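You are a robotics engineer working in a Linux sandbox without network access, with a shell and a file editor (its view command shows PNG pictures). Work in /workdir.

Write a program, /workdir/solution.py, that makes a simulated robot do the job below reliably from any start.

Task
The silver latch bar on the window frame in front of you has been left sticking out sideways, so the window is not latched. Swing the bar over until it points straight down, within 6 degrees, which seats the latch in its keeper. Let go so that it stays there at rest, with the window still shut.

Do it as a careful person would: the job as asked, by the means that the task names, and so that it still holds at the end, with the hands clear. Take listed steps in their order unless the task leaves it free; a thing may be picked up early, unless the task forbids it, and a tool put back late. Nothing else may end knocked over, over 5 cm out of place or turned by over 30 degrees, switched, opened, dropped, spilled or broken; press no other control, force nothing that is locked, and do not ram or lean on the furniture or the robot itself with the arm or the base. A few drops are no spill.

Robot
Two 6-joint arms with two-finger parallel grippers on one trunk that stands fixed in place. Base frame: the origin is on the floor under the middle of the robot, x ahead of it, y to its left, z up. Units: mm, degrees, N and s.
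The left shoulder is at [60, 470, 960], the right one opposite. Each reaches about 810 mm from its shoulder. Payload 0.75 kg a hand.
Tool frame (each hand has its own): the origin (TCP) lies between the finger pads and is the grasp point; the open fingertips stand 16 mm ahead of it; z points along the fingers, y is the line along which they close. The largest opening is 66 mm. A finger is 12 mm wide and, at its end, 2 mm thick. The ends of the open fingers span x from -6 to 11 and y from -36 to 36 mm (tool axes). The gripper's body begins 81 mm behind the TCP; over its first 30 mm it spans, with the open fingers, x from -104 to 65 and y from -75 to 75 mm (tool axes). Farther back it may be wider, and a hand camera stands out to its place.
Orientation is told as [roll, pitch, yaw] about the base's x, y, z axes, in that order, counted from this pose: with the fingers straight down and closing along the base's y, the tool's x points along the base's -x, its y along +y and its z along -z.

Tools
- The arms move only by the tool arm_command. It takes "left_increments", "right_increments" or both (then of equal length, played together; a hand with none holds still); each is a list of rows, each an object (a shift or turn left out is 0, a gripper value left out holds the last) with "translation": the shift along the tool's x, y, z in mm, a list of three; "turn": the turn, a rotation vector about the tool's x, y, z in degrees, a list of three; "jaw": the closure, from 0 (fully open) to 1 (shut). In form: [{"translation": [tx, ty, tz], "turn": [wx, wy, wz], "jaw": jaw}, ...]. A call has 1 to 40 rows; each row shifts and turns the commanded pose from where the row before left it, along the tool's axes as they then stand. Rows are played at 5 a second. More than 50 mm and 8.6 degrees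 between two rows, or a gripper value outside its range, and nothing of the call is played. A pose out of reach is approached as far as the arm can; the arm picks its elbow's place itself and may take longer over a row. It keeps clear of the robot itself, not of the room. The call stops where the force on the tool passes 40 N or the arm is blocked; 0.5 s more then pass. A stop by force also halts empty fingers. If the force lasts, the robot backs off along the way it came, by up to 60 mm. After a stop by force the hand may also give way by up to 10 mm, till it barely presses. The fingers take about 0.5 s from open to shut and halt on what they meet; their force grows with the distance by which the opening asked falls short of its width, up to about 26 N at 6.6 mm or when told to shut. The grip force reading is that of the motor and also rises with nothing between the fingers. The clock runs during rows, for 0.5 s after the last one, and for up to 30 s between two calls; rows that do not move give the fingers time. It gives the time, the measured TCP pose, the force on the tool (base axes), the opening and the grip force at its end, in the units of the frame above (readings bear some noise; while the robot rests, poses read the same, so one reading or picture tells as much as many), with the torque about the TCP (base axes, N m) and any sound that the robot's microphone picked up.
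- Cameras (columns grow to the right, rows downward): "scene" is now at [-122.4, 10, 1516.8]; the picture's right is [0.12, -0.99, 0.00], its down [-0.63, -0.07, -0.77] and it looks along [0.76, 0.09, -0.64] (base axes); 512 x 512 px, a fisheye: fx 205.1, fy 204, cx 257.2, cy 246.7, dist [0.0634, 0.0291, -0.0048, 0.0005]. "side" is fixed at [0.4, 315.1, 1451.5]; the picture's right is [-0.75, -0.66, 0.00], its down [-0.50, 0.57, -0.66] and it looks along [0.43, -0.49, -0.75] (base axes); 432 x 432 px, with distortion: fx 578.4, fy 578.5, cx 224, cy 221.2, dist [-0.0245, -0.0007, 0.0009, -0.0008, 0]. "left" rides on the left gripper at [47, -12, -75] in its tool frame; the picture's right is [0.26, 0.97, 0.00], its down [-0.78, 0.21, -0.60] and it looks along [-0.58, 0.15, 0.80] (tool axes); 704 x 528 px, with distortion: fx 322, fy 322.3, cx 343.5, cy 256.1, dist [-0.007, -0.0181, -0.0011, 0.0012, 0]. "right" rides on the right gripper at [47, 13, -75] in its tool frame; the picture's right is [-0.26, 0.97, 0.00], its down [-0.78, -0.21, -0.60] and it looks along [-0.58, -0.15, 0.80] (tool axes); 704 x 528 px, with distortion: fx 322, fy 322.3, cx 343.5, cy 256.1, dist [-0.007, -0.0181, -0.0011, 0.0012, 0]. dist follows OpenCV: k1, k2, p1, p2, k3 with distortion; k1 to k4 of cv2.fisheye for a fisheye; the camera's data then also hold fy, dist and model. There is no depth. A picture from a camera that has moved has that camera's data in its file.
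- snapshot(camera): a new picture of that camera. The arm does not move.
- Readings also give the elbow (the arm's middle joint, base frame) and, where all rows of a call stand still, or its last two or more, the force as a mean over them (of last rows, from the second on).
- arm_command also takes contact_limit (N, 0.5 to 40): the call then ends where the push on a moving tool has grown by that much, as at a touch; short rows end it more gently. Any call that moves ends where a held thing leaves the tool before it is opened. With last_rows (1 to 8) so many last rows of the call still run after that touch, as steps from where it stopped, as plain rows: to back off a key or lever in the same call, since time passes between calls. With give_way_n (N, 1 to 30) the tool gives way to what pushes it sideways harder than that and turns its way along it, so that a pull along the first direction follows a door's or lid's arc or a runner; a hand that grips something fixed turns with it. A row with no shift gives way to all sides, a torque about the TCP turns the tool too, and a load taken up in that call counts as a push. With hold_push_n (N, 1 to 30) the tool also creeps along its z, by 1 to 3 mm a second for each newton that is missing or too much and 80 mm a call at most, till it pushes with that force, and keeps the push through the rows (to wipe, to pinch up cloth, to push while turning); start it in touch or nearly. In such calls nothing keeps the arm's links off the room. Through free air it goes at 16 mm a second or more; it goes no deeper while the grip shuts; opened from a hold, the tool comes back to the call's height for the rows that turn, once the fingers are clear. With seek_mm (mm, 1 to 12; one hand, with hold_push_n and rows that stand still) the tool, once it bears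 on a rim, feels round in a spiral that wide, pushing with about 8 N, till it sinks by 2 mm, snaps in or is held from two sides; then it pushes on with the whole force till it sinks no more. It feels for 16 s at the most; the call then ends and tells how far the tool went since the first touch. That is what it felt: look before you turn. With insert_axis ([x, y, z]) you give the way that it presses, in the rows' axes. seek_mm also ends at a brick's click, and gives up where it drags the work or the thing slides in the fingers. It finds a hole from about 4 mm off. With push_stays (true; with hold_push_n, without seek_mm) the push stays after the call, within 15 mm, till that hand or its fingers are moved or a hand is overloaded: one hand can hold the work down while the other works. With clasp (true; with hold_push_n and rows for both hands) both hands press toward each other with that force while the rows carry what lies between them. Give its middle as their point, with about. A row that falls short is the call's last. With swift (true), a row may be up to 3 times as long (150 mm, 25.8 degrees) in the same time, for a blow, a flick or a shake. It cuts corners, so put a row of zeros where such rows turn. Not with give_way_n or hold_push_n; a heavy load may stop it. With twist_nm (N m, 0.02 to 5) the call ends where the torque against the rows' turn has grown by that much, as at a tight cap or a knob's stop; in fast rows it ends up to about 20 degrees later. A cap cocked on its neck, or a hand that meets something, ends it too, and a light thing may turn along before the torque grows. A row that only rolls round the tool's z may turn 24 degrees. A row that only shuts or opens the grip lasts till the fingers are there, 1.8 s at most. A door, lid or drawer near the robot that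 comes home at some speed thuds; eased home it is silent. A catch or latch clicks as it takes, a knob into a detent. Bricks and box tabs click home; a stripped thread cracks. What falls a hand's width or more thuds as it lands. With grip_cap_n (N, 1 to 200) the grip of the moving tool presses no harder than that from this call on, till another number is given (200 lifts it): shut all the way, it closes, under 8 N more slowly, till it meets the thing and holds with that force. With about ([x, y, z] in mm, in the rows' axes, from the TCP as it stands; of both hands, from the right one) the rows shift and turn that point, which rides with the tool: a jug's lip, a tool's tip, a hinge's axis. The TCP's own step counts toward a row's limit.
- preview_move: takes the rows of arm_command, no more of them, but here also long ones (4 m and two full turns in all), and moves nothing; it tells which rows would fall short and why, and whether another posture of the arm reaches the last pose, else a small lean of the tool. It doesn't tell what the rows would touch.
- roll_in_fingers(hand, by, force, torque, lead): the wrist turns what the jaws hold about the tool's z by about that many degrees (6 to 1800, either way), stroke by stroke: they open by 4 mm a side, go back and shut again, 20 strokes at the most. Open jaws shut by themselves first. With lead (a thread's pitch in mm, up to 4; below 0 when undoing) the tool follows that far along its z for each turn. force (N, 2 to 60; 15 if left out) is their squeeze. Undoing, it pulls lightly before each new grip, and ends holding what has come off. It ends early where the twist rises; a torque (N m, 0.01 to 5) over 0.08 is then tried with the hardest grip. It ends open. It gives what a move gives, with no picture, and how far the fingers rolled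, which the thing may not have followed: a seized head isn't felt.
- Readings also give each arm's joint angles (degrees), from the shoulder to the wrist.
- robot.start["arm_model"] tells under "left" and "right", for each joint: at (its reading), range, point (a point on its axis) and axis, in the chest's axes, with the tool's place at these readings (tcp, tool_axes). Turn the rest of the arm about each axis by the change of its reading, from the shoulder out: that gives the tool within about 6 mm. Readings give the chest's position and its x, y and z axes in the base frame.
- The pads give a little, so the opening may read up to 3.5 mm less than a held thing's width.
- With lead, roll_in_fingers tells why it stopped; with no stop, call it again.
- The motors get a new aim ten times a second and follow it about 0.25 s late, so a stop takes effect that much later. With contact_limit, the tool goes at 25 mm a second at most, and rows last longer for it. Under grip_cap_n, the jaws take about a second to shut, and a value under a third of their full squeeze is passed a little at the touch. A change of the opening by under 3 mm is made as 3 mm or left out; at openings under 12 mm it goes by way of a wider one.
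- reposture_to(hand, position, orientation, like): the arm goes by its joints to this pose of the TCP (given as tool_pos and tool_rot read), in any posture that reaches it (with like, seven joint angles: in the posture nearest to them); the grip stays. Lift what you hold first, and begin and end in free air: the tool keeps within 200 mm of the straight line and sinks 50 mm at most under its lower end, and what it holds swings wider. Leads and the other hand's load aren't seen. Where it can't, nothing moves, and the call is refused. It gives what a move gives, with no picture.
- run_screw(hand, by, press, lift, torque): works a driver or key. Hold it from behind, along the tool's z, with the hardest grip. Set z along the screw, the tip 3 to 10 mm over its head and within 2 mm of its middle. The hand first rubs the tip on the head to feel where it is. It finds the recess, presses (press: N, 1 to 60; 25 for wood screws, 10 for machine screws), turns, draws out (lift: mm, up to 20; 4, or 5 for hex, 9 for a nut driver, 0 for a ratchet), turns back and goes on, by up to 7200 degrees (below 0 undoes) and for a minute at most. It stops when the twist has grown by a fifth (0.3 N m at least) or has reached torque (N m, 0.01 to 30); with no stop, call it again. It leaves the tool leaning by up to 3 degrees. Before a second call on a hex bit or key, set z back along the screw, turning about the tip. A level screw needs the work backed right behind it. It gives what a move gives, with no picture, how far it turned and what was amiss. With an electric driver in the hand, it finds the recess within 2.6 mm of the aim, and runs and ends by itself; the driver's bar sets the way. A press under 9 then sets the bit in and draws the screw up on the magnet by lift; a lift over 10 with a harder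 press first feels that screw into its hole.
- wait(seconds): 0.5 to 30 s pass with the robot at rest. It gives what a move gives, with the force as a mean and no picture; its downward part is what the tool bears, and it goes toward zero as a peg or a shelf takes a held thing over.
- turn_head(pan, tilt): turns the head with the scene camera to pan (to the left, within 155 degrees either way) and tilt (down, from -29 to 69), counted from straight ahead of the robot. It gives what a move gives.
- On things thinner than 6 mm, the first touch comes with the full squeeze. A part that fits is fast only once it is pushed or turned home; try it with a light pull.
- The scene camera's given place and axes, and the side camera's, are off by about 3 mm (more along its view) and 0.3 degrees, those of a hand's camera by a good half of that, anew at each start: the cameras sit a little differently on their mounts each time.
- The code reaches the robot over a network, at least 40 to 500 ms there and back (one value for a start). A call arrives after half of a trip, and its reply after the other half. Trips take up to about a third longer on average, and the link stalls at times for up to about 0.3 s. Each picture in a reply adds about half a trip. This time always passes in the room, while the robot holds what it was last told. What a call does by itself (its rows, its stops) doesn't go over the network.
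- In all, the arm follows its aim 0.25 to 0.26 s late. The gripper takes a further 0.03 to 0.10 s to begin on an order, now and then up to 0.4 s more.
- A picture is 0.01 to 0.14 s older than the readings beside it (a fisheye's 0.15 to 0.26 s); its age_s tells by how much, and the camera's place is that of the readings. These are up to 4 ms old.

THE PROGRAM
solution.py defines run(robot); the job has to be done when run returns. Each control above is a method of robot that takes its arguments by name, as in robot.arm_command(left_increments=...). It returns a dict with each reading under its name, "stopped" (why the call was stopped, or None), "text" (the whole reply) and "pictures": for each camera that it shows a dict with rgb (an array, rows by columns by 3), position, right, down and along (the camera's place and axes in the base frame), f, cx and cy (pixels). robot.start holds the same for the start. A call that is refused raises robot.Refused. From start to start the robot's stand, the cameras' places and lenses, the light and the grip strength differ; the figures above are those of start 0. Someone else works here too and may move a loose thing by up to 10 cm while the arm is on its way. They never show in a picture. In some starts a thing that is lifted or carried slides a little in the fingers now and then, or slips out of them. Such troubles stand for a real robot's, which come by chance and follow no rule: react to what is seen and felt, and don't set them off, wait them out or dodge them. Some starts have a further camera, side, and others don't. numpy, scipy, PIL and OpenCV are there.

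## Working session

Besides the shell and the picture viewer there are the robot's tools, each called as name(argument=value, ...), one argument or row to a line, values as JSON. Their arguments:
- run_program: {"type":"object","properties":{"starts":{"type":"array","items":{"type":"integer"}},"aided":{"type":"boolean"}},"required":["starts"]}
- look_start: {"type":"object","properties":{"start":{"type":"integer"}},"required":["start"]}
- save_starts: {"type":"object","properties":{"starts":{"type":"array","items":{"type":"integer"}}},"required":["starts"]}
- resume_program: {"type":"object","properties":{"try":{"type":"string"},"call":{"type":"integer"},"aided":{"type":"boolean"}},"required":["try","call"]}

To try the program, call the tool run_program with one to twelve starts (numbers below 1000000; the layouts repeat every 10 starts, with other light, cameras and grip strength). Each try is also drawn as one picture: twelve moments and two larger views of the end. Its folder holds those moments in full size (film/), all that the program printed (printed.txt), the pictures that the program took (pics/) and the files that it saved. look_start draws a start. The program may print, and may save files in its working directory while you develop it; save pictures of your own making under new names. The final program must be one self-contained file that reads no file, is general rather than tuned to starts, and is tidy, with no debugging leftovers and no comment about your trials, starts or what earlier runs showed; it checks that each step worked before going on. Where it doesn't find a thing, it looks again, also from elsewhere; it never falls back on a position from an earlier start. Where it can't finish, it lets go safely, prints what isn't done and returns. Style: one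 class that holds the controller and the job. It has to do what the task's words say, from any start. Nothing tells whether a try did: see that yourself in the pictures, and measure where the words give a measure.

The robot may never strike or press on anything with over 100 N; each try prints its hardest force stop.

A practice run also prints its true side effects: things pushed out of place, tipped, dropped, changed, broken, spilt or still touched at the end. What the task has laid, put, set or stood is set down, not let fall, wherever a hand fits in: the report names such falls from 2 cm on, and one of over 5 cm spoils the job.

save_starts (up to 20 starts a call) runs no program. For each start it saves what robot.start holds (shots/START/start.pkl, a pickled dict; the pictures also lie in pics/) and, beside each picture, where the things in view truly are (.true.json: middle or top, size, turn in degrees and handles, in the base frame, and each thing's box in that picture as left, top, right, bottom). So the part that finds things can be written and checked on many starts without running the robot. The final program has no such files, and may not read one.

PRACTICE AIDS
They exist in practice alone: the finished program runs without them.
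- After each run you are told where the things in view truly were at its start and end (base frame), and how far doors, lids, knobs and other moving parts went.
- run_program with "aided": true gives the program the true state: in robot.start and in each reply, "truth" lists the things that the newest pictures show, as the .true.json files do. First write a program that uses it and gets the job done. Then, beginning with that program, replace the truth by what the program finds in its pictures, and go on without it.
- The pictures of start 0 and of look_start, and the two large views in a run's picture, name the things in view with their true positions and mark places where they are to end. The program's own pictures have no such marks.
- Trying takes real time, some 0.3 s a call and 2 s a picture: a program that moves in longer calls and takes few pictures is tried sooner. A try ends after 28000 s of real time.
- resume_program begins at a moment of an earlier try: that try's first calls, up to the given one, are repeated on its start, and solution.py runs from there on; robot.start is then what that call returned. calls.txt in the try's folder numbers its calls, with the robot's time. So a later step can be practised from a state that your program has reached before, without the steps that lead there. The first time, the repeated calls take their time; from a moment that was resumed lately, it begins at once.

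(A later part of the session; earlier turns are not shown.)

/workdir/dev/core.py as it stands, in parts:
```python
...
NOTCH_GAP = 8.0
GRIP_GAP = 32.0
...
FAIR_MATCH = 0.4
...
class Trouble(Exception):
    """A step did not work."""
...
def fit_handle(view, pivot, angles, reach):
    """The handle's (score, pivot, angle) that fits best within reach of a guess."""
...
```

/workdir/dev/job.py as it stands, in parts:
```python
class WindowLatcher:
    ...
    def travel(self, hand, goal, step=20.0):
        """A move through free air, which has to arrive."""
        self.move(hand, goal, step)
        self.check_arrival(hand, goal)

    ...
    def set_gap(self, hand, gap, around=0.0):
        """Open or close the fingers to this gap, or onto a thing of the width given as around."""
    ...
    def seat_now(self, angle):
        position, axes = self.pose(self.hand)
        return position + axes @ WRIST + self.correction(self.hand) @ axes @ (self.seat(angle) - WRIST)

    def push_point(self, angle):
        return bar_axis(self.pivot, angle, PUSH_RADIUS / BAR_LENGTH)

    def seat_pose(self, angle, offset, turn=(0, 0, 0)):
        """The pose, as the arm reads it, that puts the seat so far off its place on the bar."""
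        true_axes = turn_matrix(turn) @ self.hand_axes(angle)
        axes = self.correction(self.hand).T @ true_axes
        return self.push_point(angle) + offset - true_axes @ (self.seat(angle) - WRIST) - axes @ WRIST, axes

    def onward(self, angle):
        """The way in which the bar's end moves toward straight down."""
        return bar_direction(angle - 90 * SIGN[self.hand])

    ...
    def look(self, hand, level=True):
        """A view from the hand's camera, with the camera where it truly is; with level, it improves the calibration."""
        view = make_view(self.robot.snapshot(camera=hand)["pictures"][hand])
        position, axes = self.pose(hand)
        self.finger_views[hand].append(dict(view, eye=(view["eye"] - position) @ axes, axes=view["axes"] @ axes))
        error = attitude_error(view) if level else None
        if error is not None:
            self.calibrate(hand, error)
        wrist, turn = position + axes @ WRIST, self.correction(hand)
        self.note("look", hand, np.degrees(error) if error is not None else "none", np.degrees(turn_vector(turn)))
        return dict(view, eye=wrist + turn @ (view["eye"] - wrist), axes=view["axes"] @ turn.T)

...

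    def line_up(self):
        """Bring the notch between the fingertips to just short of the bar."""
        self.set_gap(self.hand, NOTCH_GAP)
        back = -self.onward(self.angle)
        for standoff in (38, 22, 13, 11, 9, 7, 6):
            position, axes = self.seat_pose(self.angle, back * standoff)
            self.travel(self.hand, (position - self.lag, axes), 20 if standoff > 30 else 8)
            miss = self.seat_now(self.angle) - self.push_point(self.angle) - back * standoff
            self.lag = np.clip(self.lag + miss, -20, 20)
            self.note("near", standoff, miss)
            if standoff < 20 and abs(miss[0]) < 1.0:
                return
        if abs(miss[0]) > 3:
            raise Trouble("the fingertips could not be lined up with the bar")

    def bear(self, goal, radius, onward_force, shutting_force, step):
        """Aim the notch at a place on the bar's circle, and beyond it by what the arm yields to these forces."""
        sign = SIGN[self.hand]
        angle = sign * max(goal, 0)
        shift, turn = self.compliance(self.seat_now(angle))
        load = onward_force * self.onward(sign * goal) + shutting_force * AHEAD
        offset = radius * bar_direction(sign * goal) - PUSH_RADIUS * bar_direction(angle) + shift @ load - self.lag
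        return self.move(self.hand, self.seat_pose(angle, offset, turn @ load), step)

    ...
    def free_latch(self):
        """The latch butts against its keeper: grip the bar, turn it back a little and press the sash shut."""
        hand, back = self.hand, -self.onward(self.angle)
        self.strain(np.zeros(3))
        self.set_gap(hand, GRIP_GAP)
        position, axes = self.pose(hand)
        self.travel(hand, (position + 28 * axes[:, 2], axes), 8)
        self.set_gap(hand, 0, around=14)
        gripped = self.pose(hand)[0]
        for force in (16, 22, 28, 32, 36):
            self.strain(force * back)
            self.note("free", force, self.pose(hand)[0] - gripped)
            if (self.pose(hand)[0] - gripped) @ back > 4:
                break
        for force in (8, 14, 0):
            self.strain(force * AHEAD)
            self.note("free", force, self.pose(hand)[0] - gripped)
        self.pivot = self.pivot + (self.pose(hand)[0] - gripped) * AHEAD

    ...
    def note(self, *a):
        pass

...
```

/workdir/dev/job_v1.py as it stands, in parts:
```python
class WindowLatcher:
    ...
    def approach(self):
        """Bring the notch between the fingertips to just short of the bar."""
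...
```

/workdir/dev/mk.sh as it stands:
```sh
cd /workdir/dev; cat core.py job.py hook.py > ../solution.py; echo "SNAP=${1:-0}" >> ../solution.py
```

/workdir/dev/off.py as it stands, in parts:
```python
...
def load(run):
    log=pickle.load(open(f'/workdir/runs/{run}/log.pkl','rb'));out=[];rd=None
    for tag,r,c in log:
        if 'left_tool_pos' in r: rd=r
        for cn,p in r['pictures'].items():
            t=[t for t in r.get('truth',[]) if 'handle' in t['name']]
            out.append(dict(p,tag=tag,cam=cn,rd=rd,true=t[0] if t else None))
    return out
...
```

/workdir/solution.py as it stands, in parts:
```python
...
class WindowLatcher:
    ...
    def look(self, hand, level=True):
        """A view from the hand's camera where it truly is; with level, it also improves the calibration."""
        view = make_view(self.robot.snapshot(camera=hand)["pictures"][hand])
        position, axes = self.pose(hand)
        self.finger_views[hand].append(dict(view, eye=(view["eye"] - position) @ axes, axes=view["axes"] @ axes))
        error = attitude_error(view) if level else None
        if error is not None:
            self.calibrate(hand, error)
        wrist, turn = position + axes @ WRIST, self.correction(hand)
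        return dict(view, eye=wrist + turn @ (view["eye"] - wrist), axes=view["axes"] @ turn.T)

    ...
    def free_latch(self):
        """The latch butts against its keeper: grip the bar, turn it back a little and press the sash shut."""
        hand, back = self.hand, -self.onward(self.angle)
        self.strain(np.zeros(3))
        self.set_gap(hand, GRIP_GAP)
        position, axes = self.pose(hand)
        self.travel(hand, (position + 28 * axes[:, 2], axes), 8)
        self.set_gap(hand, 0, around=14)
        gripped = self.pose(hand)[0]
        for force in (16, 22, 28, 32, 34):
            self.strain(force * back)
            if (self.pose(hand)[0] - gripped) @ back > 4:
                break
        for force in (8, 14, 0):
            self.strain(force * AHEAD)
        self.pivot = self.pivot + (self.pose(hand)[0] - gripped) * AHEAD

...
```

View /workdir/dev/slip2.png

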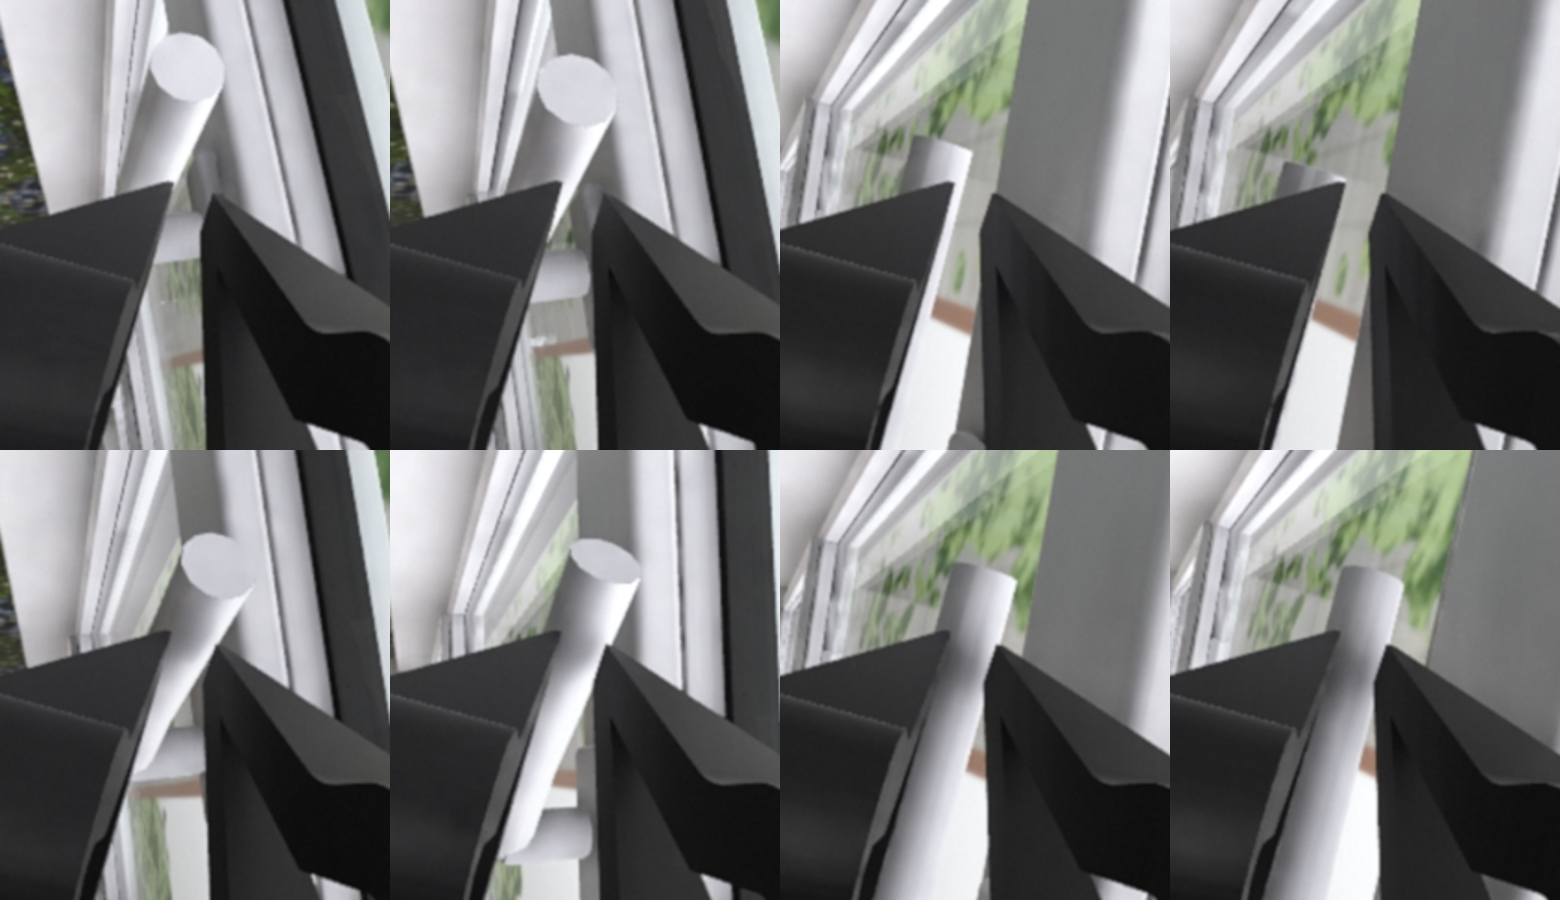

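```bash
cd /workdir/dev && cp job.py job_v4.py && cat retry.py && python3 - <<'E'
s=open('job.py').read()
def rep(a,b):
    global s
    assert s.count(a)==1,(a,s.count(a))
    s=s.replace(a,b)
rep('''"""A view from the hand's camera, with the camera where it truly is; with level, it improves the calibration."""''',
    '''"""A view from the hand's camera where it truly is; with level, it also improves the calibration."""''')
rep("for force in (16, 22, 28, 32, 36):","for force in (16, 22, 28, 32, 34):")
i=s.index('    def line_up(self):');j=s.index('    def bear(')
print(s[i:j])
s=s[:i]+'''    def approach(self, standoff):
        """Bring the notch to so far short of the bar; tell by how much it misses toward the window."""
        offset = -standoff * self.onward(self.angle)
        position, axes = self.seat_pose(self.angle, offset)
        self.travel(self.hand, (position - self.lag, axes), 20 if standoff > 30 else 8)
        miss = self.seat_now(self.angle) - self.push_point(self.angle) - offset
        self.lag = np.clip(self.lag + miss, -20, 20)
        self.note("near", standoff, miss)
        return miss[0]

    def line_up(self):
        """Take a last look at the bar between the fingers, then bring the notch to just short of it."""
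        self.set_gap(self.hand, GRIP_GAP)
        for standoff in (38, 22, 15):
            self.approach(standoff)
        score, place, _ = fit_handle(self.look(self.hand), self.pivot, [self.angle], 8)
        self.note("last", score, place - self.pivot)
        if score > FAIR_MATCH:
            self.pivot = place
        self.set_gap(self.hand, NOTCH_GAP)
        for standoff in (12, 10, 8, 7, 6):
            miss = self.approach(standoff)
            if abs(miss) < 1.0:
                return
        if abs(miss) > 3:
            raise Trouble("the fingertips could not be lined up with the bar")

'''+s[j:]
open('job.py','w').write(s)
E
./mk.sh 0
```

```text
_push=WindowLatcher.check_seat
_cuts=[55,14]
def _cut(self,angle):
    _push(self,angle)
    if _cuts and abs(self.angle)<_cuts[0]:
        _cuts.pop(0);raise Trouble('test cut')
WindowLatcher.check_seat=_cut
_run=run
def run(robot):
    _cuts[:]=[55,14];_run(robot)
    def line_up(self):
        """Bring the notch between the fingertips to just short of the bar."""
        self.set_gap(self.hand, NOTCH_GAP)
        back = -self.onward(self.angle)
        for standoff in (38, 22, 13, 11, 9, 7, 6):
            position, axes = self.seat_pose(self.angle, back * standoff)
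            self.travel(self.hand, (position - self.lag, axes), 20 if standoff > 30 else 8)
            miss = self.seat_now(self.angle) - self.push_point(self.angle) - back * standoff
            self.lag = np.clip(self.lag + miss, -20, 20)
            self.note("near", standoff, miss)
            if standoff < 20 and abs(miss[0]) < 1.0:
                return
        if abs(miss[0]) > 3:
            raise Trouble("the fingertips could not be lined up with the bar")
```

run_program(
  starts=[455026,25,26,20,12,5,6,21],
  aided=true,
)

```text
start 455026: the program ran to its end; ended at 76 s after 44 calls; force stops 1, the hardest at 40 N; side effects: none; picture: runs/031_start455026/film.png
truly, at the start (base frame, mm): left window handle middle [379.0, -33.0, 768.0], turned to 90.0 degrees (shut 0.0, open 90.0); left window sash middle [455.0, 370.0, 1165.0], turned to -0.0 degrees (shut 0.0, open 80.0)
truly, at the end (base frame, mm): left window handle middle [379.0, -75.0, 727.0], turned to 0.0 degrees (shut 0.0, open 90.0); left window sash middle [455.0, 370.0, 1165.0], turned to 0.0 degrees (shut 0.0, open 80.0)
truly, parts that move: left window handle turns from 0 (shut) to 90 (open) degrees: 90 at the start, -0 to 90 on the way, 0 at the end; left window sash turns from 0 (shut) to 80 (open) degrees: -0 at the start, -0 to -0 on the way, 0 at the end
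  !! 33 ['stopped in row 2 (left hand): the force on the tool passed its limit at 40 N (the readings are from after the stop); the commanded pose is now the m
Latched: the bar stands 0.1 degrees from straight down.

start 25: the program ran to its end; ended at 67 s after 44 calls; force stops 2, the hardest at 40 N; side effects: none; picture: runs/031_start25/film.png
truly, at the start (base frame, mm): left window handle middle [329.0, -33.0, 768.0], turned to 90.0 degrees (shut 0.0, open 90.0); left window sash middle [405.0, 370.0, 1165.0], turned to 0.0 degrees (shut 0.0, open 80.0)
truly, at the end (base frame, mm): left window handle middle [329.0, -75.0, 727.0], turned to 0.0 degrees (shut 0.0, open 90.0); left window sash middle [405.0, 370.0, 1165.0], turned to 0.0 degrees (shut 0.0, open 80.0)
truly, parts that move: left window handle turns from 0 (shut) to 90 (open) degrees: 90 at the start, -0 to 90 on the way, 0 at the end; left window sash turns from 0 (shut) to 80 (open) degrees: 0 at the start, 0 to 0 on the way, 0 at the end
  !! 32 ['stopped in row 4 (left hand): the force on the tool passed its limit at 40 N (the readings are from after the stop); the commanded pose is now the m
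  !! 33 ['stopped in row 6 (left hand): the force on the tool passed its limit at 40 N (the readings are from after the stop); the commanded pose is now the m
Latched: the bar stands 0.6 degrees from straight down.

start 26: the program ran to its end; ended at 70 s after 47 calls; force stops 1, the hardest at 40 N; side effects: none; picture: runs/031_start26/film.png
truly, at the start (base frame, mm): left window handle middle [379.0, -33.0, 768.0], turned to 90.0 degrees (shut 0.0, open 90.0); left window sash middle [455.0, 370.0, 1165.0], turned to 0.0 degrees (shut 0.0, open 80.0)
truly, at the end (base frame, mm): left window handle middle [379.0, -75.0, 727.0], turned to -0.0 degrees (shut 0.0, open 90.0); left window sash middle [455.0, 370.0, 1165.0], turned to 0.0 degrees (shut 0.0, open 80.0)
truly, parts that move: left window handle turns from 0 (shut) to 90 (open) degrees: 90 at the start, -0 to 90 on the way, -0 at the end; left window sash turns from 0 (shut) to 80 (open) degrees: 0 at the start, 0 to 0 on the way, 0 at the end
  !! 36 ['stopped in row 2 (left hand): the force on the tool passed its limit at 40 N (the readings are from after the stop); the commanded pose is now the m
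Latched: the bar stands 0.2 degrees from straight down.

start 20: the program ran to its end; ended at 77 s after 47 calls; force stops 1, the hardest at 40 N; side effects: none; picture: runs/031_start20/film.png
truly, at the start (base frame, mm): left window handle middle [379.0, -33.0, 768.0], turned to 90.0 degrees (shut 0.0, open 90.0); left window sash middle [455.0, 370.0, 1165.0], turned to 0.0 degrees (shut 0.0, open 80.0)
truly, at the end (base frame, mm): left window handle middle [379.0, -75.0, 727.0], turned to -0.0 degrees (shut 0.0, open 90.0); left window sash middle [455.0, 370.0, 1165.0], turned to 0.0 degrees (shut 0.0, open 80.0)
truly, parts that move: left window handle turns from 0 (shut) to 90 (open) degrees: 90 at the start, -0 to 90 on the way, -0 at the end; left window sash turns from 0 (shut) to 80 (open) degrees: 0 at the start, 0 to 0 on the way, 0 at the end
  !! 36 ['stopped in row 3 (left hand): the force on the tool passed its limit at 40 N (the readings are from after the stop); the commanded pose is now the m
Latched: the bar stands 0.1 degrees from straight down.

start 12: the program ran to its end; ended at 68 s after 47 calls; force stops 1, the hardest at 40 N; side effects: none; picture: runs/031_start12/film.png
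truly, at the start (base frame, mm): left window handle middle [329.0, -33.0, 768.0], turned to 90.0 degrees (shut 0.0, open 90.0); left window sash middle [405.0, 370.0, 1165.0], turned to 0.0 degrees (shut 0.0, open 80.0)
truly, at the end (base frame, mm): left window handle middle [329.0, -75.0, 727.0], turned to -0.0 degrees (shut 0.0, open 90.0); left window sash middle [405.0, 370.0, 1165.0], turned to 0.0 degrees (shut 0.0, open 80.0)
truly, parts that move: left window handle turns from 0 (shut) to 90 (open) degrees: 90 at the start, -0 to 90 on the way, -0 at the end; left window sash turns from 0 (shut) to 80 (open) degrees: 0 at the start, 0 to 0 on the way, 0 at the end
  !! 35 ['stopped in row 3 (left hand): the force on the tool passed its limit at 40 N (the readings are from after the stop); the commanded pose is now the m
  !! 37 ['stopped in row 2 (left hand): the held thing left the tool; the commanded pose is now the measured one']
Latched: the bar stands 0.6 degrees from straight down.

start 5: the program ran to its end; ended at 86 s after 45 calls; force stops 1, the hardest at 40 N; side effects: none; picture: runs/031_start5/film.png
truly, at the start (base frame, mm): left window handle middle [329.0, -33.0, 768.0], turned to 90.0 degrees (shut 0.0, open 90.0); left window sash middle [405.0, 370.0, 1165.0], turned to 0.0 degrees (shut 0.0, open 80.0)
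truly, at the end (base frame, mm): left window handle middle [329.0, -75.0, 727.0], turned to -0.0 degrees (shut 0.0, open 90.0); left window sash middle [405.0, 370.0, 1165.0], turned to -0.0 degrees (shut 0.0, open 80.0)
truly, parts that move: left window handle turns from 0 (shut) to 90 (open) degrees: 90 at the start, -0 to 90 on the way, -0 at the end; left window sash turns from 0 (shut) to 80 (open) degrees: 0 at the start, 0 to 0 on the way, -0 at the end
  !! 34 ['stopped in row 2 (left hand): the force on the tool passed its limit at 40 N (the readings are from after the stop); the commanded pose is now the m
Latched: the bar stands 0.7 degrees from straight down.

start 6: the program ran to its end; ended at 65 s after 43 calls; force stops 1, the hardest at 40 N; side effects: none; picture: runs/031_start6/film.png
truly, at the start (base frame, mm): left window handle middle [379.0, -33.0, 768.0], turned to 90.0 degrees (shut 0.0, open 90.0); left window sash middle [455.0, 370.0, 1165.0], turned to 0.0 degrees (shut 0.0, open 80.0)
truly, at the end (base frame, mm): left window handle middle [379.0, -75.0, 727.0], turned to -0.0 degrees (shut 0.0, open 90.0); left window sash middle [455.0, 370.0, 1165.0], turned to 0.0 degrees (shut 0.0, open 80.0)
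truly, parts that move: left window handle turns from 0 (shut) to 90 (open) degrees: 90 at the start, -0 to 90 on the way, -0 at the end; left window sash turns from 0 (shut) to 80 (open) degrees: 0 at the start, 0 to 0 on the way, 0 at the end
  !! 32 ['heard: thud', 'stopped in row 4 (left hand): the force on the tool passed its limit at 40 N (the readings are from after the stop); the commanded po
Latched: the bar stands 0.4 degrees from straight down.

start 21: the program ran to its end; ended at 79 s after 46 calls; force stops 1, the hardest at 40 N; side effects: none; picture: runs/031_start21/film.png
truly, at the start (base frame, mm): left window handle middle [329.0, 17.0, 768.0], turned to 90.0 degrees (shut 0.0, open 90.0); left window sash middle [405.0, 420.0, 1165.0], turned to 0.0 degrees (shut 0.0, open 80.0)
truly, at the end (base frame, mm): left window handle middle [329.0, -25.0, 727.0], turned to -0.0 degrees (shut 0.0, open 90.0); left window sash middle [405.0, 420.0, 1165.0], turned to 0.0 degrees (shut 0.0, open 80.0)
truly, parts that move: left window handle turns from 0 (shut) to 90 (open) degrees: 90 at the start, -0 to 90 on the way, -0 at the end; left window sash turns from 0 (shut) to 80 (open) degrees: 0 at the start, 0 to 0 on the way, 0 at the end
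  !! 35 ['stopped in row 3 (left hand): the force on the tool passed its limit at 40 N (the readings are from after the stop); the commanded pose is now the m
Latched: the bar stands 0.2 degrees from straight down.
```

```bash
cd /workdir && cat > dev/s2.py <<'E'
import glob,re,sys,numpy as np
for d in sorted(glob.glob('/workdir/runs/%s_start*'%sys.argv[1])):
    L=open(d+'/notes.txt').read().split('\n')
    blocks=[]
    for i,l in enumerate(L):
        if ' last ' in l: blocks.append([l,L[i-1],[],[]])
        elif ' push ' in l and blocks: blocks[-1][2].append(l)
        elif ' near ' in l and blocks and not blocks[-1][2]: blocks[-1][3].append(l)
    for l,lk,P,N in blocks:
        if not P: print(d[14:],l);continue
        Q=[p.split() for p in P]
        T=[re.search(r'T (\[.*?\])',p)[1] for p in P]
        print(d[18:],l.split('last')[1],'lvl' if 'none' not in lk else 'NONE','near',len(N),'from',Q[0][2],'aside',[q[5] for q in Q[:3]],'dx %.1f'%(float(Q[min(10,len(Q)-1)][6])-float(Q[0][6])),'r',Q[0][4],Q[-2][4] if len(Q)>1 else '','end',[(q[3],t[2:].split(',')[0]) for q,t in zip(Q[-2:],T[-2:])])
E
python3 dev/s2.py 031; python3 - <<'E'
import cv2,glob,numpy as np
ims=[]
for d in sorted(glob.glob('/workdir/runs/031_*')):
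    f=sorted(glob.glob(d+'/pics/*left.png'))[-1]
    a=cv2.imread(f)
    a=cv2.resize(a[60:380,200:500],None,fx=1.25,fy=1.25);cv2.putText(a,d[18:],(5,20),0,0.6,(0,0,255),2)
    ims.append(a)
cv2.imwrite('/workdir/dev/last.png',np.vstack([np.hstack(ims[:4]),np.hstack(ims[4:])]))
E
```

```text
start12  0.7 [-1.  -0.3 -0.2] lvl near 3 from 87.0 aside ['-1.2', '-1.1', '-0.82'] dx -1.9 r 104.9 100.1 end [('3.0', '0.8'), ('1.7', '-0.0')]
start20  0.74 [ 1.   0.1 -0.1] lvl near 4 from 87.0 aside ['0.82', '0.97', '0.8'] dx 1.0 r 106.0 100.8 end [('2.2', '0.9'), ('1.3', '-0.0')]
start21  0.61 [0.2 0.5 0.5] lvl near 2 from 87.0 aside ['0.87', '0.92', '0.88'] dx 1.7 r 105.3 102.4 end [('2.1', '1.4'), ('0.9', '-0.0')]
start25  0.72 [2.  0.3 0.2] lvl near 1 from 87.0 aside ['-0.04', '0.57', '0.91'] dx 3.1 r 103.9 97.6 end [('3.0', '-0.0'), ('3.0', '-0.0')]
start26  0.6 [-1.6 -0.1 -0.5] lvl near 2 from 87.0 aside ['-1.0', '-0.16', '-0.22'] dx -1.7 r 105.5 101.3 end [('1.4', '0.1'), ('1.3', '-0.0')]
start455026  0.68 [-0.8 -0.9 -0.1] lvl near 1 from 87.0 aside ['0.9', '1.5', '1.2'] dx 0.0 r 102.6 104.2 end [('3.5', '-0.0'), ('3.7', '-0.0')]
start5  0.75 [ 1.9 -2.  -1. ] lvl near 2 from 87.0 aside ['-0.44', '0.34', '0.7'] dx 2.4 r 104.2 103.2 end [('3.2', '0.2'), ('2.9', '-0.0')]
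start6  0.66 [-0.4 -3.  -1.1] lvl near 2 from 87.0 aside ['-1.2', '-0.75', '-0.68'] dx -3.1 r 104.0 96.4 end [('4.6', '1.7'), ('2.8', '-0.0')]
```

View /workdir/dev/last.png

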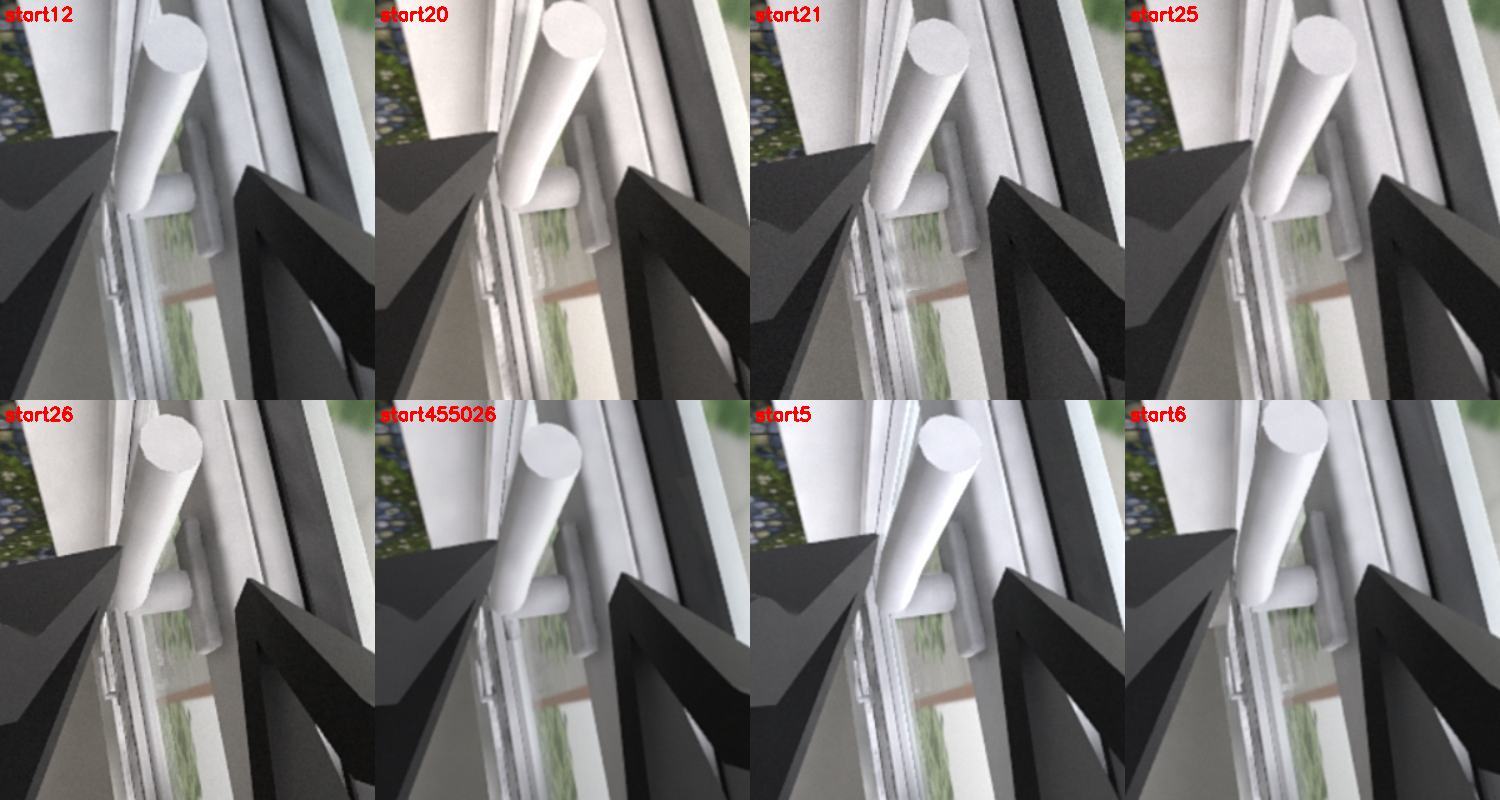

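```bash
cd /workdir && cat > dev/t20.py <<'E'
import pickle,glob,sys,re,copy,numpy as np
from multiprocessing import Pool
src=open('/workdir/dev/core.py').read()+open('/workdir/dev/job.py').read()
exec(src)
def one(d):
    log=pickle.load(open(d+'/log.pkl','rb'))
    st=int(d.split('start')[1])
    start=pickle.load(open(glob.glob('/workdir/shots/0/start.pkl')[0],'rb'))
    L=open(d+'/notes.txt').read().split('\n')
    class R:
        pass
    out=[]
    for variant in ('none','nolevel','level'):
        r=R();r.start=start
        w=WindowLatcher(r);w.hand='left';w.angle=90.
        def look(n,level=True):
            w.reading=log[n-2][1];r.snapshot=lambda camera:log[n-1][1]
            return w.look('left',level)
        for l in L:
            t=l.split()
            if len(t)<2: continue
            if t[1]=='found': w.pivot=np.array(re.findall(r'\[(.*?)\]',l)[0].split(),float)
        look(2)
        for l in L:
            t=l.split()
            if len(t)<2: continue
            if t[1]=='sight':
                v=look(int(t[0]));w.pivot=np.array(re.findall(r'\[(.*?)\]',l)[0].split(),float)
            if t[1]=='tips': w.tip_shift=np.array(re.findall(r'\[(.*?)\]',l)[0].split(),float)
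            if t[1]=='last' and variant!='none':
                s,p,_=fit_handle(look(int(t[0]),variant=='level'),w.pivot,[90.],8);w.pivot=p
        res=[]
        for l in L:
            t=l.split()
            if len(t)>2 and t[1]=='push':
                w.reading=log[int(t[0])-1][1]
                true=eval(re.search(r'T (\[.*?\])',l)[1])[0][0]
                c=(w.push_point(0)+w.push_point(180))/2
                a,s_,u=w.seat_now(max(true,0))-c
                res.append((a,np.degrees(np.arctan2(s_,-u))-true,np.hypot(s_,u)))
        res=np.array(res)
        out.append('%-8s aside %s  ang %s r %s'%(variant,res[[1,3,7,-3],0].round(1),res[[1,7,-3],1].round(1),res[[1,7,-3],2].round(0)))
    return d[-12:]+'\n  '+'\n  '.join(out)
if __name__=='__main__':
    for o in Pool(4).map(one,sorted(glob.glob('/workdir/runs/%s_*'%sys.argv[1]))): print(o)
E
ls shots | head -3; python3 dev/t20.py 031
```

```text
0
1
10
/031_start12
  none     aside [-2.3 -2.4 -2.7 -3.7]  ang [1.5 1.9 1.9] r [104. 102. 100.]
  nolevel  aside [-1.4 -1.5 -1.9 -2.8]  ang [1.6 2.1 2.1] r [105. 102. 100.]
  level    aside [-1.5 -1.6 -1.9 -2.9]  ang [1.6 2.2 2.2] r [105. 102. 100.]
/031_start20
  none     aside [2.3 2.  1.8 2.1]  ang [-0.2  0.5  1.1] r [103. 102. 101.]
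  nolevel  aside [1.3 1.  0.8 1.1]  ang [-0.1  0.6  1.1] r [103. 102. 101.]
  level    aside [1.4 1.1 1.  1.3]  ang [-0.1  0.5  1.1] r [103. 102. 101.]
/031_start21
  none     aside [1.1 1.4 1.8 1.4]  ang [0.6 0.8 1. ] r [105. 105. 103.]
  nolevel  aside [1.1 1.4 1.8 1.4]  ang [0.4 0.5 0.7] r [105. 105. 103.]
  level    aside [1.2 1.5 2.  1.6]  ang [0.4 0.5 0.7] r [105. 105. 103.]
/031_start25
  none     aside [2.8 3.9 5.8 6.7]  ang [1.8 3.2 3.3] r [103. 100.  97.]
  nolevel  aside [0.6 1.7 3.6 4.5]  ang [1.7 3.  3. ] r [103. 100.  97.]
  level    aside [0.6 1.6 3.5 4.3]  ang [1.6 2.9 3. ] r [103. 100.  97.]
/031_start26
  none     aside [-2.  -2.5 -3.2 -4.6]  ang [0.3 0.5 1.2] r [105. 104. 102.]
  nolevel  aside [-0.5 -0.9 -1.6 -3. ]  ang [0.4 0.6 1.2] r [105. 103. 101.]
  level    aside [-0.4 -0.9 -1.6 -2.9]  ang [0.5 0.7 1.3] r [105. 103. 101.]
_start455026
  none     aside [ 1.   0.5 -0.9 -0.2]  ang [1.8 2.2 2.9] r [100.  98. 102.]
  nolevel  aside [ 1.8  1.3 -0.1  0.6]  ang [1.8 2.6 3.4] r [101.  99. 102.]
  level    aside [ 1.8  1.3 -0.1  0.6]  ang [1.8 2.6 3.4] r [101.  99. 102.]
s/031_start5
  none     aside [2.4 3.3 4.9 5.6]  ang [1.1 2.  2. ] r [100.  97. 103.]
  nolevel  aside [0.6 1.5 3.1 3.7]  ang [1.4 2.  1.9] r [100.  97. 103.]
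  level    aside [0.2 1.1 2.6 3.2]  ang [1.7 3.2 3.1] r [102.  98. 103.]
s/031_start6
  none     aside [-1.5 -2.1 -3.8 -4.6]  ang [-0.   0.2  0.6] r [98. 97. 97.]
  nolevel  aside [-1.1 -1.6 -3.3 -4.2]  ang [0.7 2.  2.5] r [101.  98.  96.]
  level    aside [-1.  -1.6 -3.3 -4.1]  ang [0.7 2.  2.5] r [101.  98.  96.]
```

```bash
cd /workdir/dev && cat both.py && sed -i 's/fit_handle(self.look(self.hand), self.pivot, \[self.angle\], 8)/fit_handle(self.look(self.hand), self.pivot, [self.angle], 10)/' job.py && cat > cuts.py <<'E'

_feel=WindowLatcher.feel_bar
_cuts=[]
def _cut(self,near):
    r=_feel(self,near)
    if _cuts and abs(self.angle)<_cuts[0]:
        _cuts.pop(0);self.pivot=self.pivot+np.array([[5,-5][len(_cuts)%2],0,0]);raise Trouble('test cut')
    return r
WindowLatcher.feel_bar=_cut
_run=run
def run(robot):
    _cuts[:]=[62,30,11];_run(robot)
E
./mk.sh 0; cat cuts.py >> ../solution.py
```

```text
_bear=WindowLatcher.bear
def _b(self,goal,radius,f,sh,step):
    if not getattr(self,'jam',0) and goal>55: sh=-3
    r=_bear(self,goal,radius,f,sh,step)
    if not r: self.jam=1
    if goal<14 and not getattr(self,'cut',0):
        self.cut=1;self.feel_bar(goal);raise Trouble('test cut')
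    return r
WindowLatcher.bear=_b
```

run_program(
  starts=[455026,25,21,8,20],
  aided=true,
)

```text
start 455026: the program ran to its end; ended at 193 s after 112 calls; force stops 1, the hardest at 40 N; side effects: none; picture: runs/032_start455026/film.png
truly, at the start (base frame, mm): left window handle middle [379.0, -33.0, 768.0], turned to 90.0 degrees (shut 0.0, open 90.0); left window sash middle [455.0, 370.0, 1165.0], turned to -0.0 degrees (shut 0.0, open 80.0)
truly, at the end (base frame, mm): left window handle middle [379.0, -75.0, 727.0], turned to -0.0 degrees (shut 0.0, open 90.0); left window sash middle [455.0, 370.0, 1165.0], turned to 0.0 degrees (shut 0.0, open 80.0)
truly, parts that move: left window handle turns from 0 (shut) to 90 (open) degrees: 90 at the start, -0 to 90 on the way, -0 at the end; left window sash turns from 0 (shut) to 80 (open) degrees: -0 at the start, -0 to -0 on the way, 0 at the end
Backing off: test cut
Backing off: test cut
Backing off: test cut
  !! 101 ['stopped in row 3 (left hand): the force on the tool passed its limit at 40 N (the readings are from after the stop); the commanded pose is now the m
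Latched: the bar stands 0.8 degrees from straight down.

start 25: the program ran to its end; ended at 168 s after 113 calls; force stops 1, the hardest at 40 N; side effects: none; picture: runs/032_start25/film.png
truly, at the start (base frame, mm): left window handle middle [329.0, -33.0, 768.0], turned to 90.0 degrees (shut 0.0, open 90.0); left window sash middle [405.0, 370.0, 1165.0], turned to 0.0 degrees (shut 0.0, open 80.0)
truly, at the end (base frame, mm): left window handle middle [329.0, -75.0, 727.0], turned to -0.0 degrees (shut 0.0, open 90.0); left window sash middle [405.0, 370.0, 1165.0], turned to 0.0 degrees (shut 0.0, open 80.0)
truly, parts that move: left window handle turns from 0 (shut) to 90 (open) degrees: 90 at the start, -0 to 90 on the way, -0 at the end; left window sash turns from 0 (shut) to 80 (open) degrees: 0 at the start, 0 to 0 on the way, 0 at the end
Backing off: test cut
Backing off: test cut
Backing off: test cut
  !! 102 ['stopped in row 2 (left hand): the force on the tool passed its limit at 40 N (the readings are from after the stop); the commanded pose is now the m
Latched: the bar stands 0.6 degrees from straight down.

start 21: the program ran to its end; ended at 203 s after 115 calls; force stops 1, the hardest at 40 N; side effects: none; picture: runs/032_start21/film.png
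truly, at the start (base frame, mm): left window handle middle [329.0, 17.0, 768.0], turned to 90.0 degrees (shut 0.0, open 90.0); left window sash middle [405.0, 420.0, 1165.0], turned to 0.0 degrees (shut 0.0, open 80.0)
truly, at the end (base frame, mm): left window handle middle [329.0, -25.0, 727.0], turned to -0.0 degrees (shut 0.0, open 90.0); left window sash middle [405.0, 420.0, 1165.0], turned to -0.0 degrees (shut 0.0, open 80.0)
truly, parts that move: left window handle turns from 0 (shut) to 90 (open) degrees: 90 at the start, -0 to 90 on the way, -0 at the end; left window sash turns from 0 (shut) to 80 (open) degrees: 0 at the start, 0 to 0 on the way, -0 at the end
Backing off: test cut
Backing off: test cut
Backing off: test cut
  !! 104 ['stopped in row 2 (left hand): the force on the tool passed its limit at 40 N (the readings are from after the stop); the commanded pose is now the m
Latched: the bar stands 0.0 degrees from straight down.

start 8: the program ran to its end; ended at 160 s after 111 calls; force stops 1, the hardest at 40 N; side effects: none; picture: runs/032_start8/film.png
truly, at the start (base frame, mm): left window handle middle [329.0, -33.0, 768.0], turned to 90.0 degrees (shut 0.0, open 90.0); left window sash middle [405.0, 370.0, 1165.0], turned to 0.0 degrees (shut 0.0, open 80.0)
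truly, at the end (base frame, mm): left window handle middle [329.0, -75.0, 727.0], turned to 0.0 degrees (shut 0.0, open 90.0); left window sash middle [405.0, 370.0, 1165.0], turned to 0.0 degrees (shut 0.0, open 80.0)
truly, parts that move: left window handle turns from 0 (shut) to 90 (open) degrees: 90 at the start, -0 to 90 on the way, 0 at the end; left window sash turns from 0 (shut) to 80 (open) degrees: 0 at the start, 0 to 0 on the way, 0 at the end
Backing off: test cut
Backing off: test cut
Backing off: test cut
  !! 100 ['stopped in row 3 (left hand): the force on the tool passed its limit at 40 N (the readings are from after the stop); the commanded pose is now the m
Latched: the bar stands 0.0 degrees from straight down.

start 20: the program ran to its end; ended at 191 s after 113 calls; force stops 1, the hardest at 40 N; side effects: none; picture: runs/032_start20/film.png
truly, at the start (base frame, mm): left window handle middle [379.0, -33.0, 768.0], turned to 90.0 degrees (shut 0.0, open 90.0); left window sash middle [455.0, 370.0, 1165.0], turned to 0.0 degrees (shut 0.0, open 80.0)
truly, at the end (base frame, mm): left window handle middle [379.0, -75.0, 727.0], turned to -0.0 degrees (shut 0.0, open 90.0); left window sash middle [455.0, 370.0, 1165.0], turned to 0.0 degrees (shut 0.0, open 80.0)
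truly, parts that move: left window handle turns from 0 (shut) to 90 (open) degrees: 90 at the start, 0 to 90 on the way, -0 at the end; left window sash turns from 0 (shut) to 80 (open) degrees: 0 at the start, 0 to 0 on the way, 0 at the end
Backing off: test cut
Backing off: test cut
Backing off: test cut
  !! 102 ['stopped in row 2 (left hand): the force on the tool passed its limit at 40 N (the readings are from after the stop); the commanded pose is now the m
Latched: the bar stands 0.1 degrees from straight down.
```

```bash
cd /workdir && python3 dev/s2.py 032; python3 - <<'E'
import cv2,glob,numpy as np
rows=[]
for d in ['/workdir/runs/032_start455026','/workdir/runs/032_start25']:
    rows.append(np.hstack([cv2.imread(f)[40:380,190:510] for f in sorted(glob.glob(d+'/pics/*left.png'))[-4:]]))
cv2.imwrite('/workdir/dev/last.png',np.vstack(rows))
E
```

```text
start20  0.7 [0.6 0.2 0.1] lvl near 2 from 87.0 aside ['0.16', '0.86', '0.57'] dx 0.6 r 107.4 106.0 end [('64.6', '64.3'), ('56.9', '56.6')]
start20  0.58 [-6.4  0.1 -0.5] lvl near 2 from 53.2 aside ['-2.9', '-1.9', '-1.4'] dx -2.0 r 112.8 112.5 end [('32.5', '31.8'), ('24.6', '23.7')]
start20  0.51 [ 8.  -0.1  0.3] lvl near 2 from 21.0 aside ['4.2', '2.9', '2.1'] dx 2.1 r 110.5 110.4 end [('15.7', '13.3'), ('10.6', '8.1')]
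start20  0.45 [-8.2  0.5 -0.3] lvl near 4 from 5.9 aside ['0.89', '0.5', '0.25'] dx 0.7 r 104.8 104.6 end [('1.4', '0.0'), ('1.4', '-0.0')]
start21  0.51 [ 0.3 -0.4  0. ] lvl near 2 from 87.0 aside ['-0.24', '0.59', '0.42'] dx 0.6 r 105.7 104.0 end [('64.7', '64.4'), ('56.6', '56.1')]
start21  0.55 [-5.6  1.2 -0.1] lvl near 2 from 53.9 aside ['-4.4', '-2.8', '-2.2'] dx -3.4 r 113.9 113.2 end [('32.0', '32.0'), ('23.8', '23.8')]
start21  0.46 [8.9 0.8 0.3] lvl near 4 from 21.7 aside ['0.54', '0.29', '0.31'] dx 0.4 r 108.1 108.6 end [('11.4', '11.5'), ('8.1', '8.2')]
start21  0.5 [-4.5 -1.6  0.8] lvl near 1 from 6.2 aside ['0.18', '0.12', '-0.44'] dx -0.3 r 109.5 109.0 end [('1.2', '0.2'), ('1.0', '-0.0')]
start25  0.71 [ 1.2 -0.2 -0.7] lvl near 2 from 87.0 aside ['0.98', '0.38', '0.46'] dx 1.0 r 104.8 102.7 end [('65.8', '63.5'), ('58.5', '56.2')]
start25  0.7 [-5.   0.6  1. ] lvl near 3 from 52.5 aside ['-1.8', '-0.84', '0.01'] dx -0.8 r 111.1 110.7 end [('38.3', '36.3'), ('30.0', '27.8')]
start25  0.54 [ 5.5  0.4 -0.4] lvl near 2 from 25.1 aside ['2.5', '2.0', '1.6'] dx 1.8 r 110.3 109.5 end [('12.8', '9.9'), ('8.4', '5.5')]
start25  0.41 [-7.  -0.4 -0.1] lvl near 2 from 3.8 aside ['-0.11', '-0.11', '-0.12'] dx -0.5 r 106.8 106.6 end [('2.2', '-0.0'), ('2.3', '-0.0')]
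start455026  0.68 [-1.1 -0.5 -0. ] lvl near 1 from 87.0 aside ['0.72', '0.29', '-0.0'] dx 0.2 r 102.7 100.3 end [('70.1', '68.7'), ('61.8', '60.3')]
start455026  0.66 [-5.5 -0.6 -0.7] lvl near 2 from 57.0 aside ['-1.5', '-0.97', '-0.92'] dx -1.7 r 111.5 110.3 end [('31.0', '29.4'), ('23.0', '21.3')]
start455026  0.49 [6.7 0.5 0.2] lvl near 2 from 18.7 aside ['2.8', '1.7', '1.0'] dx 1.4 r 108.3 108.2 end [('15.4', '12.4'), ('11.0', '7.9')]
start455026  0.57 [-7.1  0.3  0.7] lvl near 3 from 5.5 aside ['-1.1', '-0.87', '-0.56'] dx -1.2 r 110.6 110.5 end [('2.1', '0.4'), ('1.6', '-0.0')]
start8  0.7 [0.9 0.2 0.4] lvl near 1 from 87.0 aside ['-0.53', '0.17', '0.12'] dx -0.1 r 103.9 100.9 end [('63.3', '62.6'), ('55.4', '54.7')]
start8  0.59 [-5.7  0.3  0.4] lvl near 3 from 52.0 aside ['-3.0', '-1.7', '-1.3'] dx -1.8 r 112.5 112.5 end [('37.2', '36.8'), ('29.0', '28.4')]
start8  0.5 [ 7.8 -1.2  0.1] lvl near 2 from 25.7 aside ['2.9', '2.3', '1.6'] dx 2.0 r 109.1 108.6 end [('13.6', '11.3'), ('9.4', '6.9')]
start8  0.41 [-7.1  0.7  0.5] lvl near 2 from 2.9 aside ['-0.4', '-0.23', '-0.18'] dx -0.5 r 110.0 110.4 end [('0.9', '0.1'), ('0.93', '-0.0')]
```

View /workdir/dev/last.png

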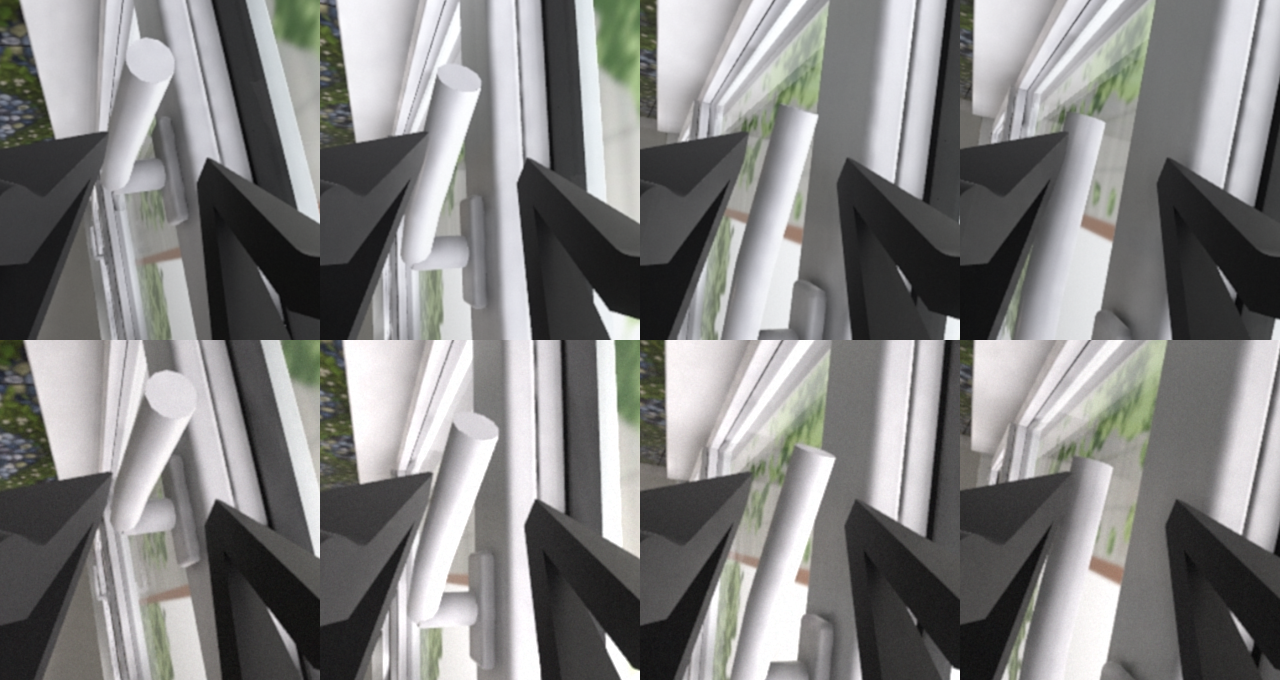

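```bash
cd /workdir && python3 - <<'E'
import pickle,glob,re,numpy as np
for d in ['023_start455026','031_start455026','032_start455026']:
    log=pickle.load(open('runs/'+d+'/log.pkl','rb'));L=open('runs/'+d+'/notes.txt').read().split('\n')
    print(d);k=0
    for l in L:
        t=l.split()
        if len(t)>2 and t[1] in('near','push','last','tips','sight'):
            if t[1]=='push':
                k+=1
                if k>3: break
            r=log[int(t[0])-1][1]
            print('  ',l.split('|')[0],r['left_tool_pos'],r['left_joint angles'][4:])
print()
for d in sorted(glob.glob('runs/031_*')+glob.glob('runs/019_*')):
    L=open(d+'/notes.txt').read().split('\n')
    print(d[5:],[float(re.search(r'\[\s*(\S+)',l)[1]) for l in L if ' near ' in l],[l.split('last')[1] for l in L if ' last ' in l],[l.split()[5] for l in L if ' push ' in l][:3])
E
```

```text
023_start455026Traceback (most recent call last):
  File "<stdin>", line 12, in <module>
KeyError: 'left_tool_pos'
```

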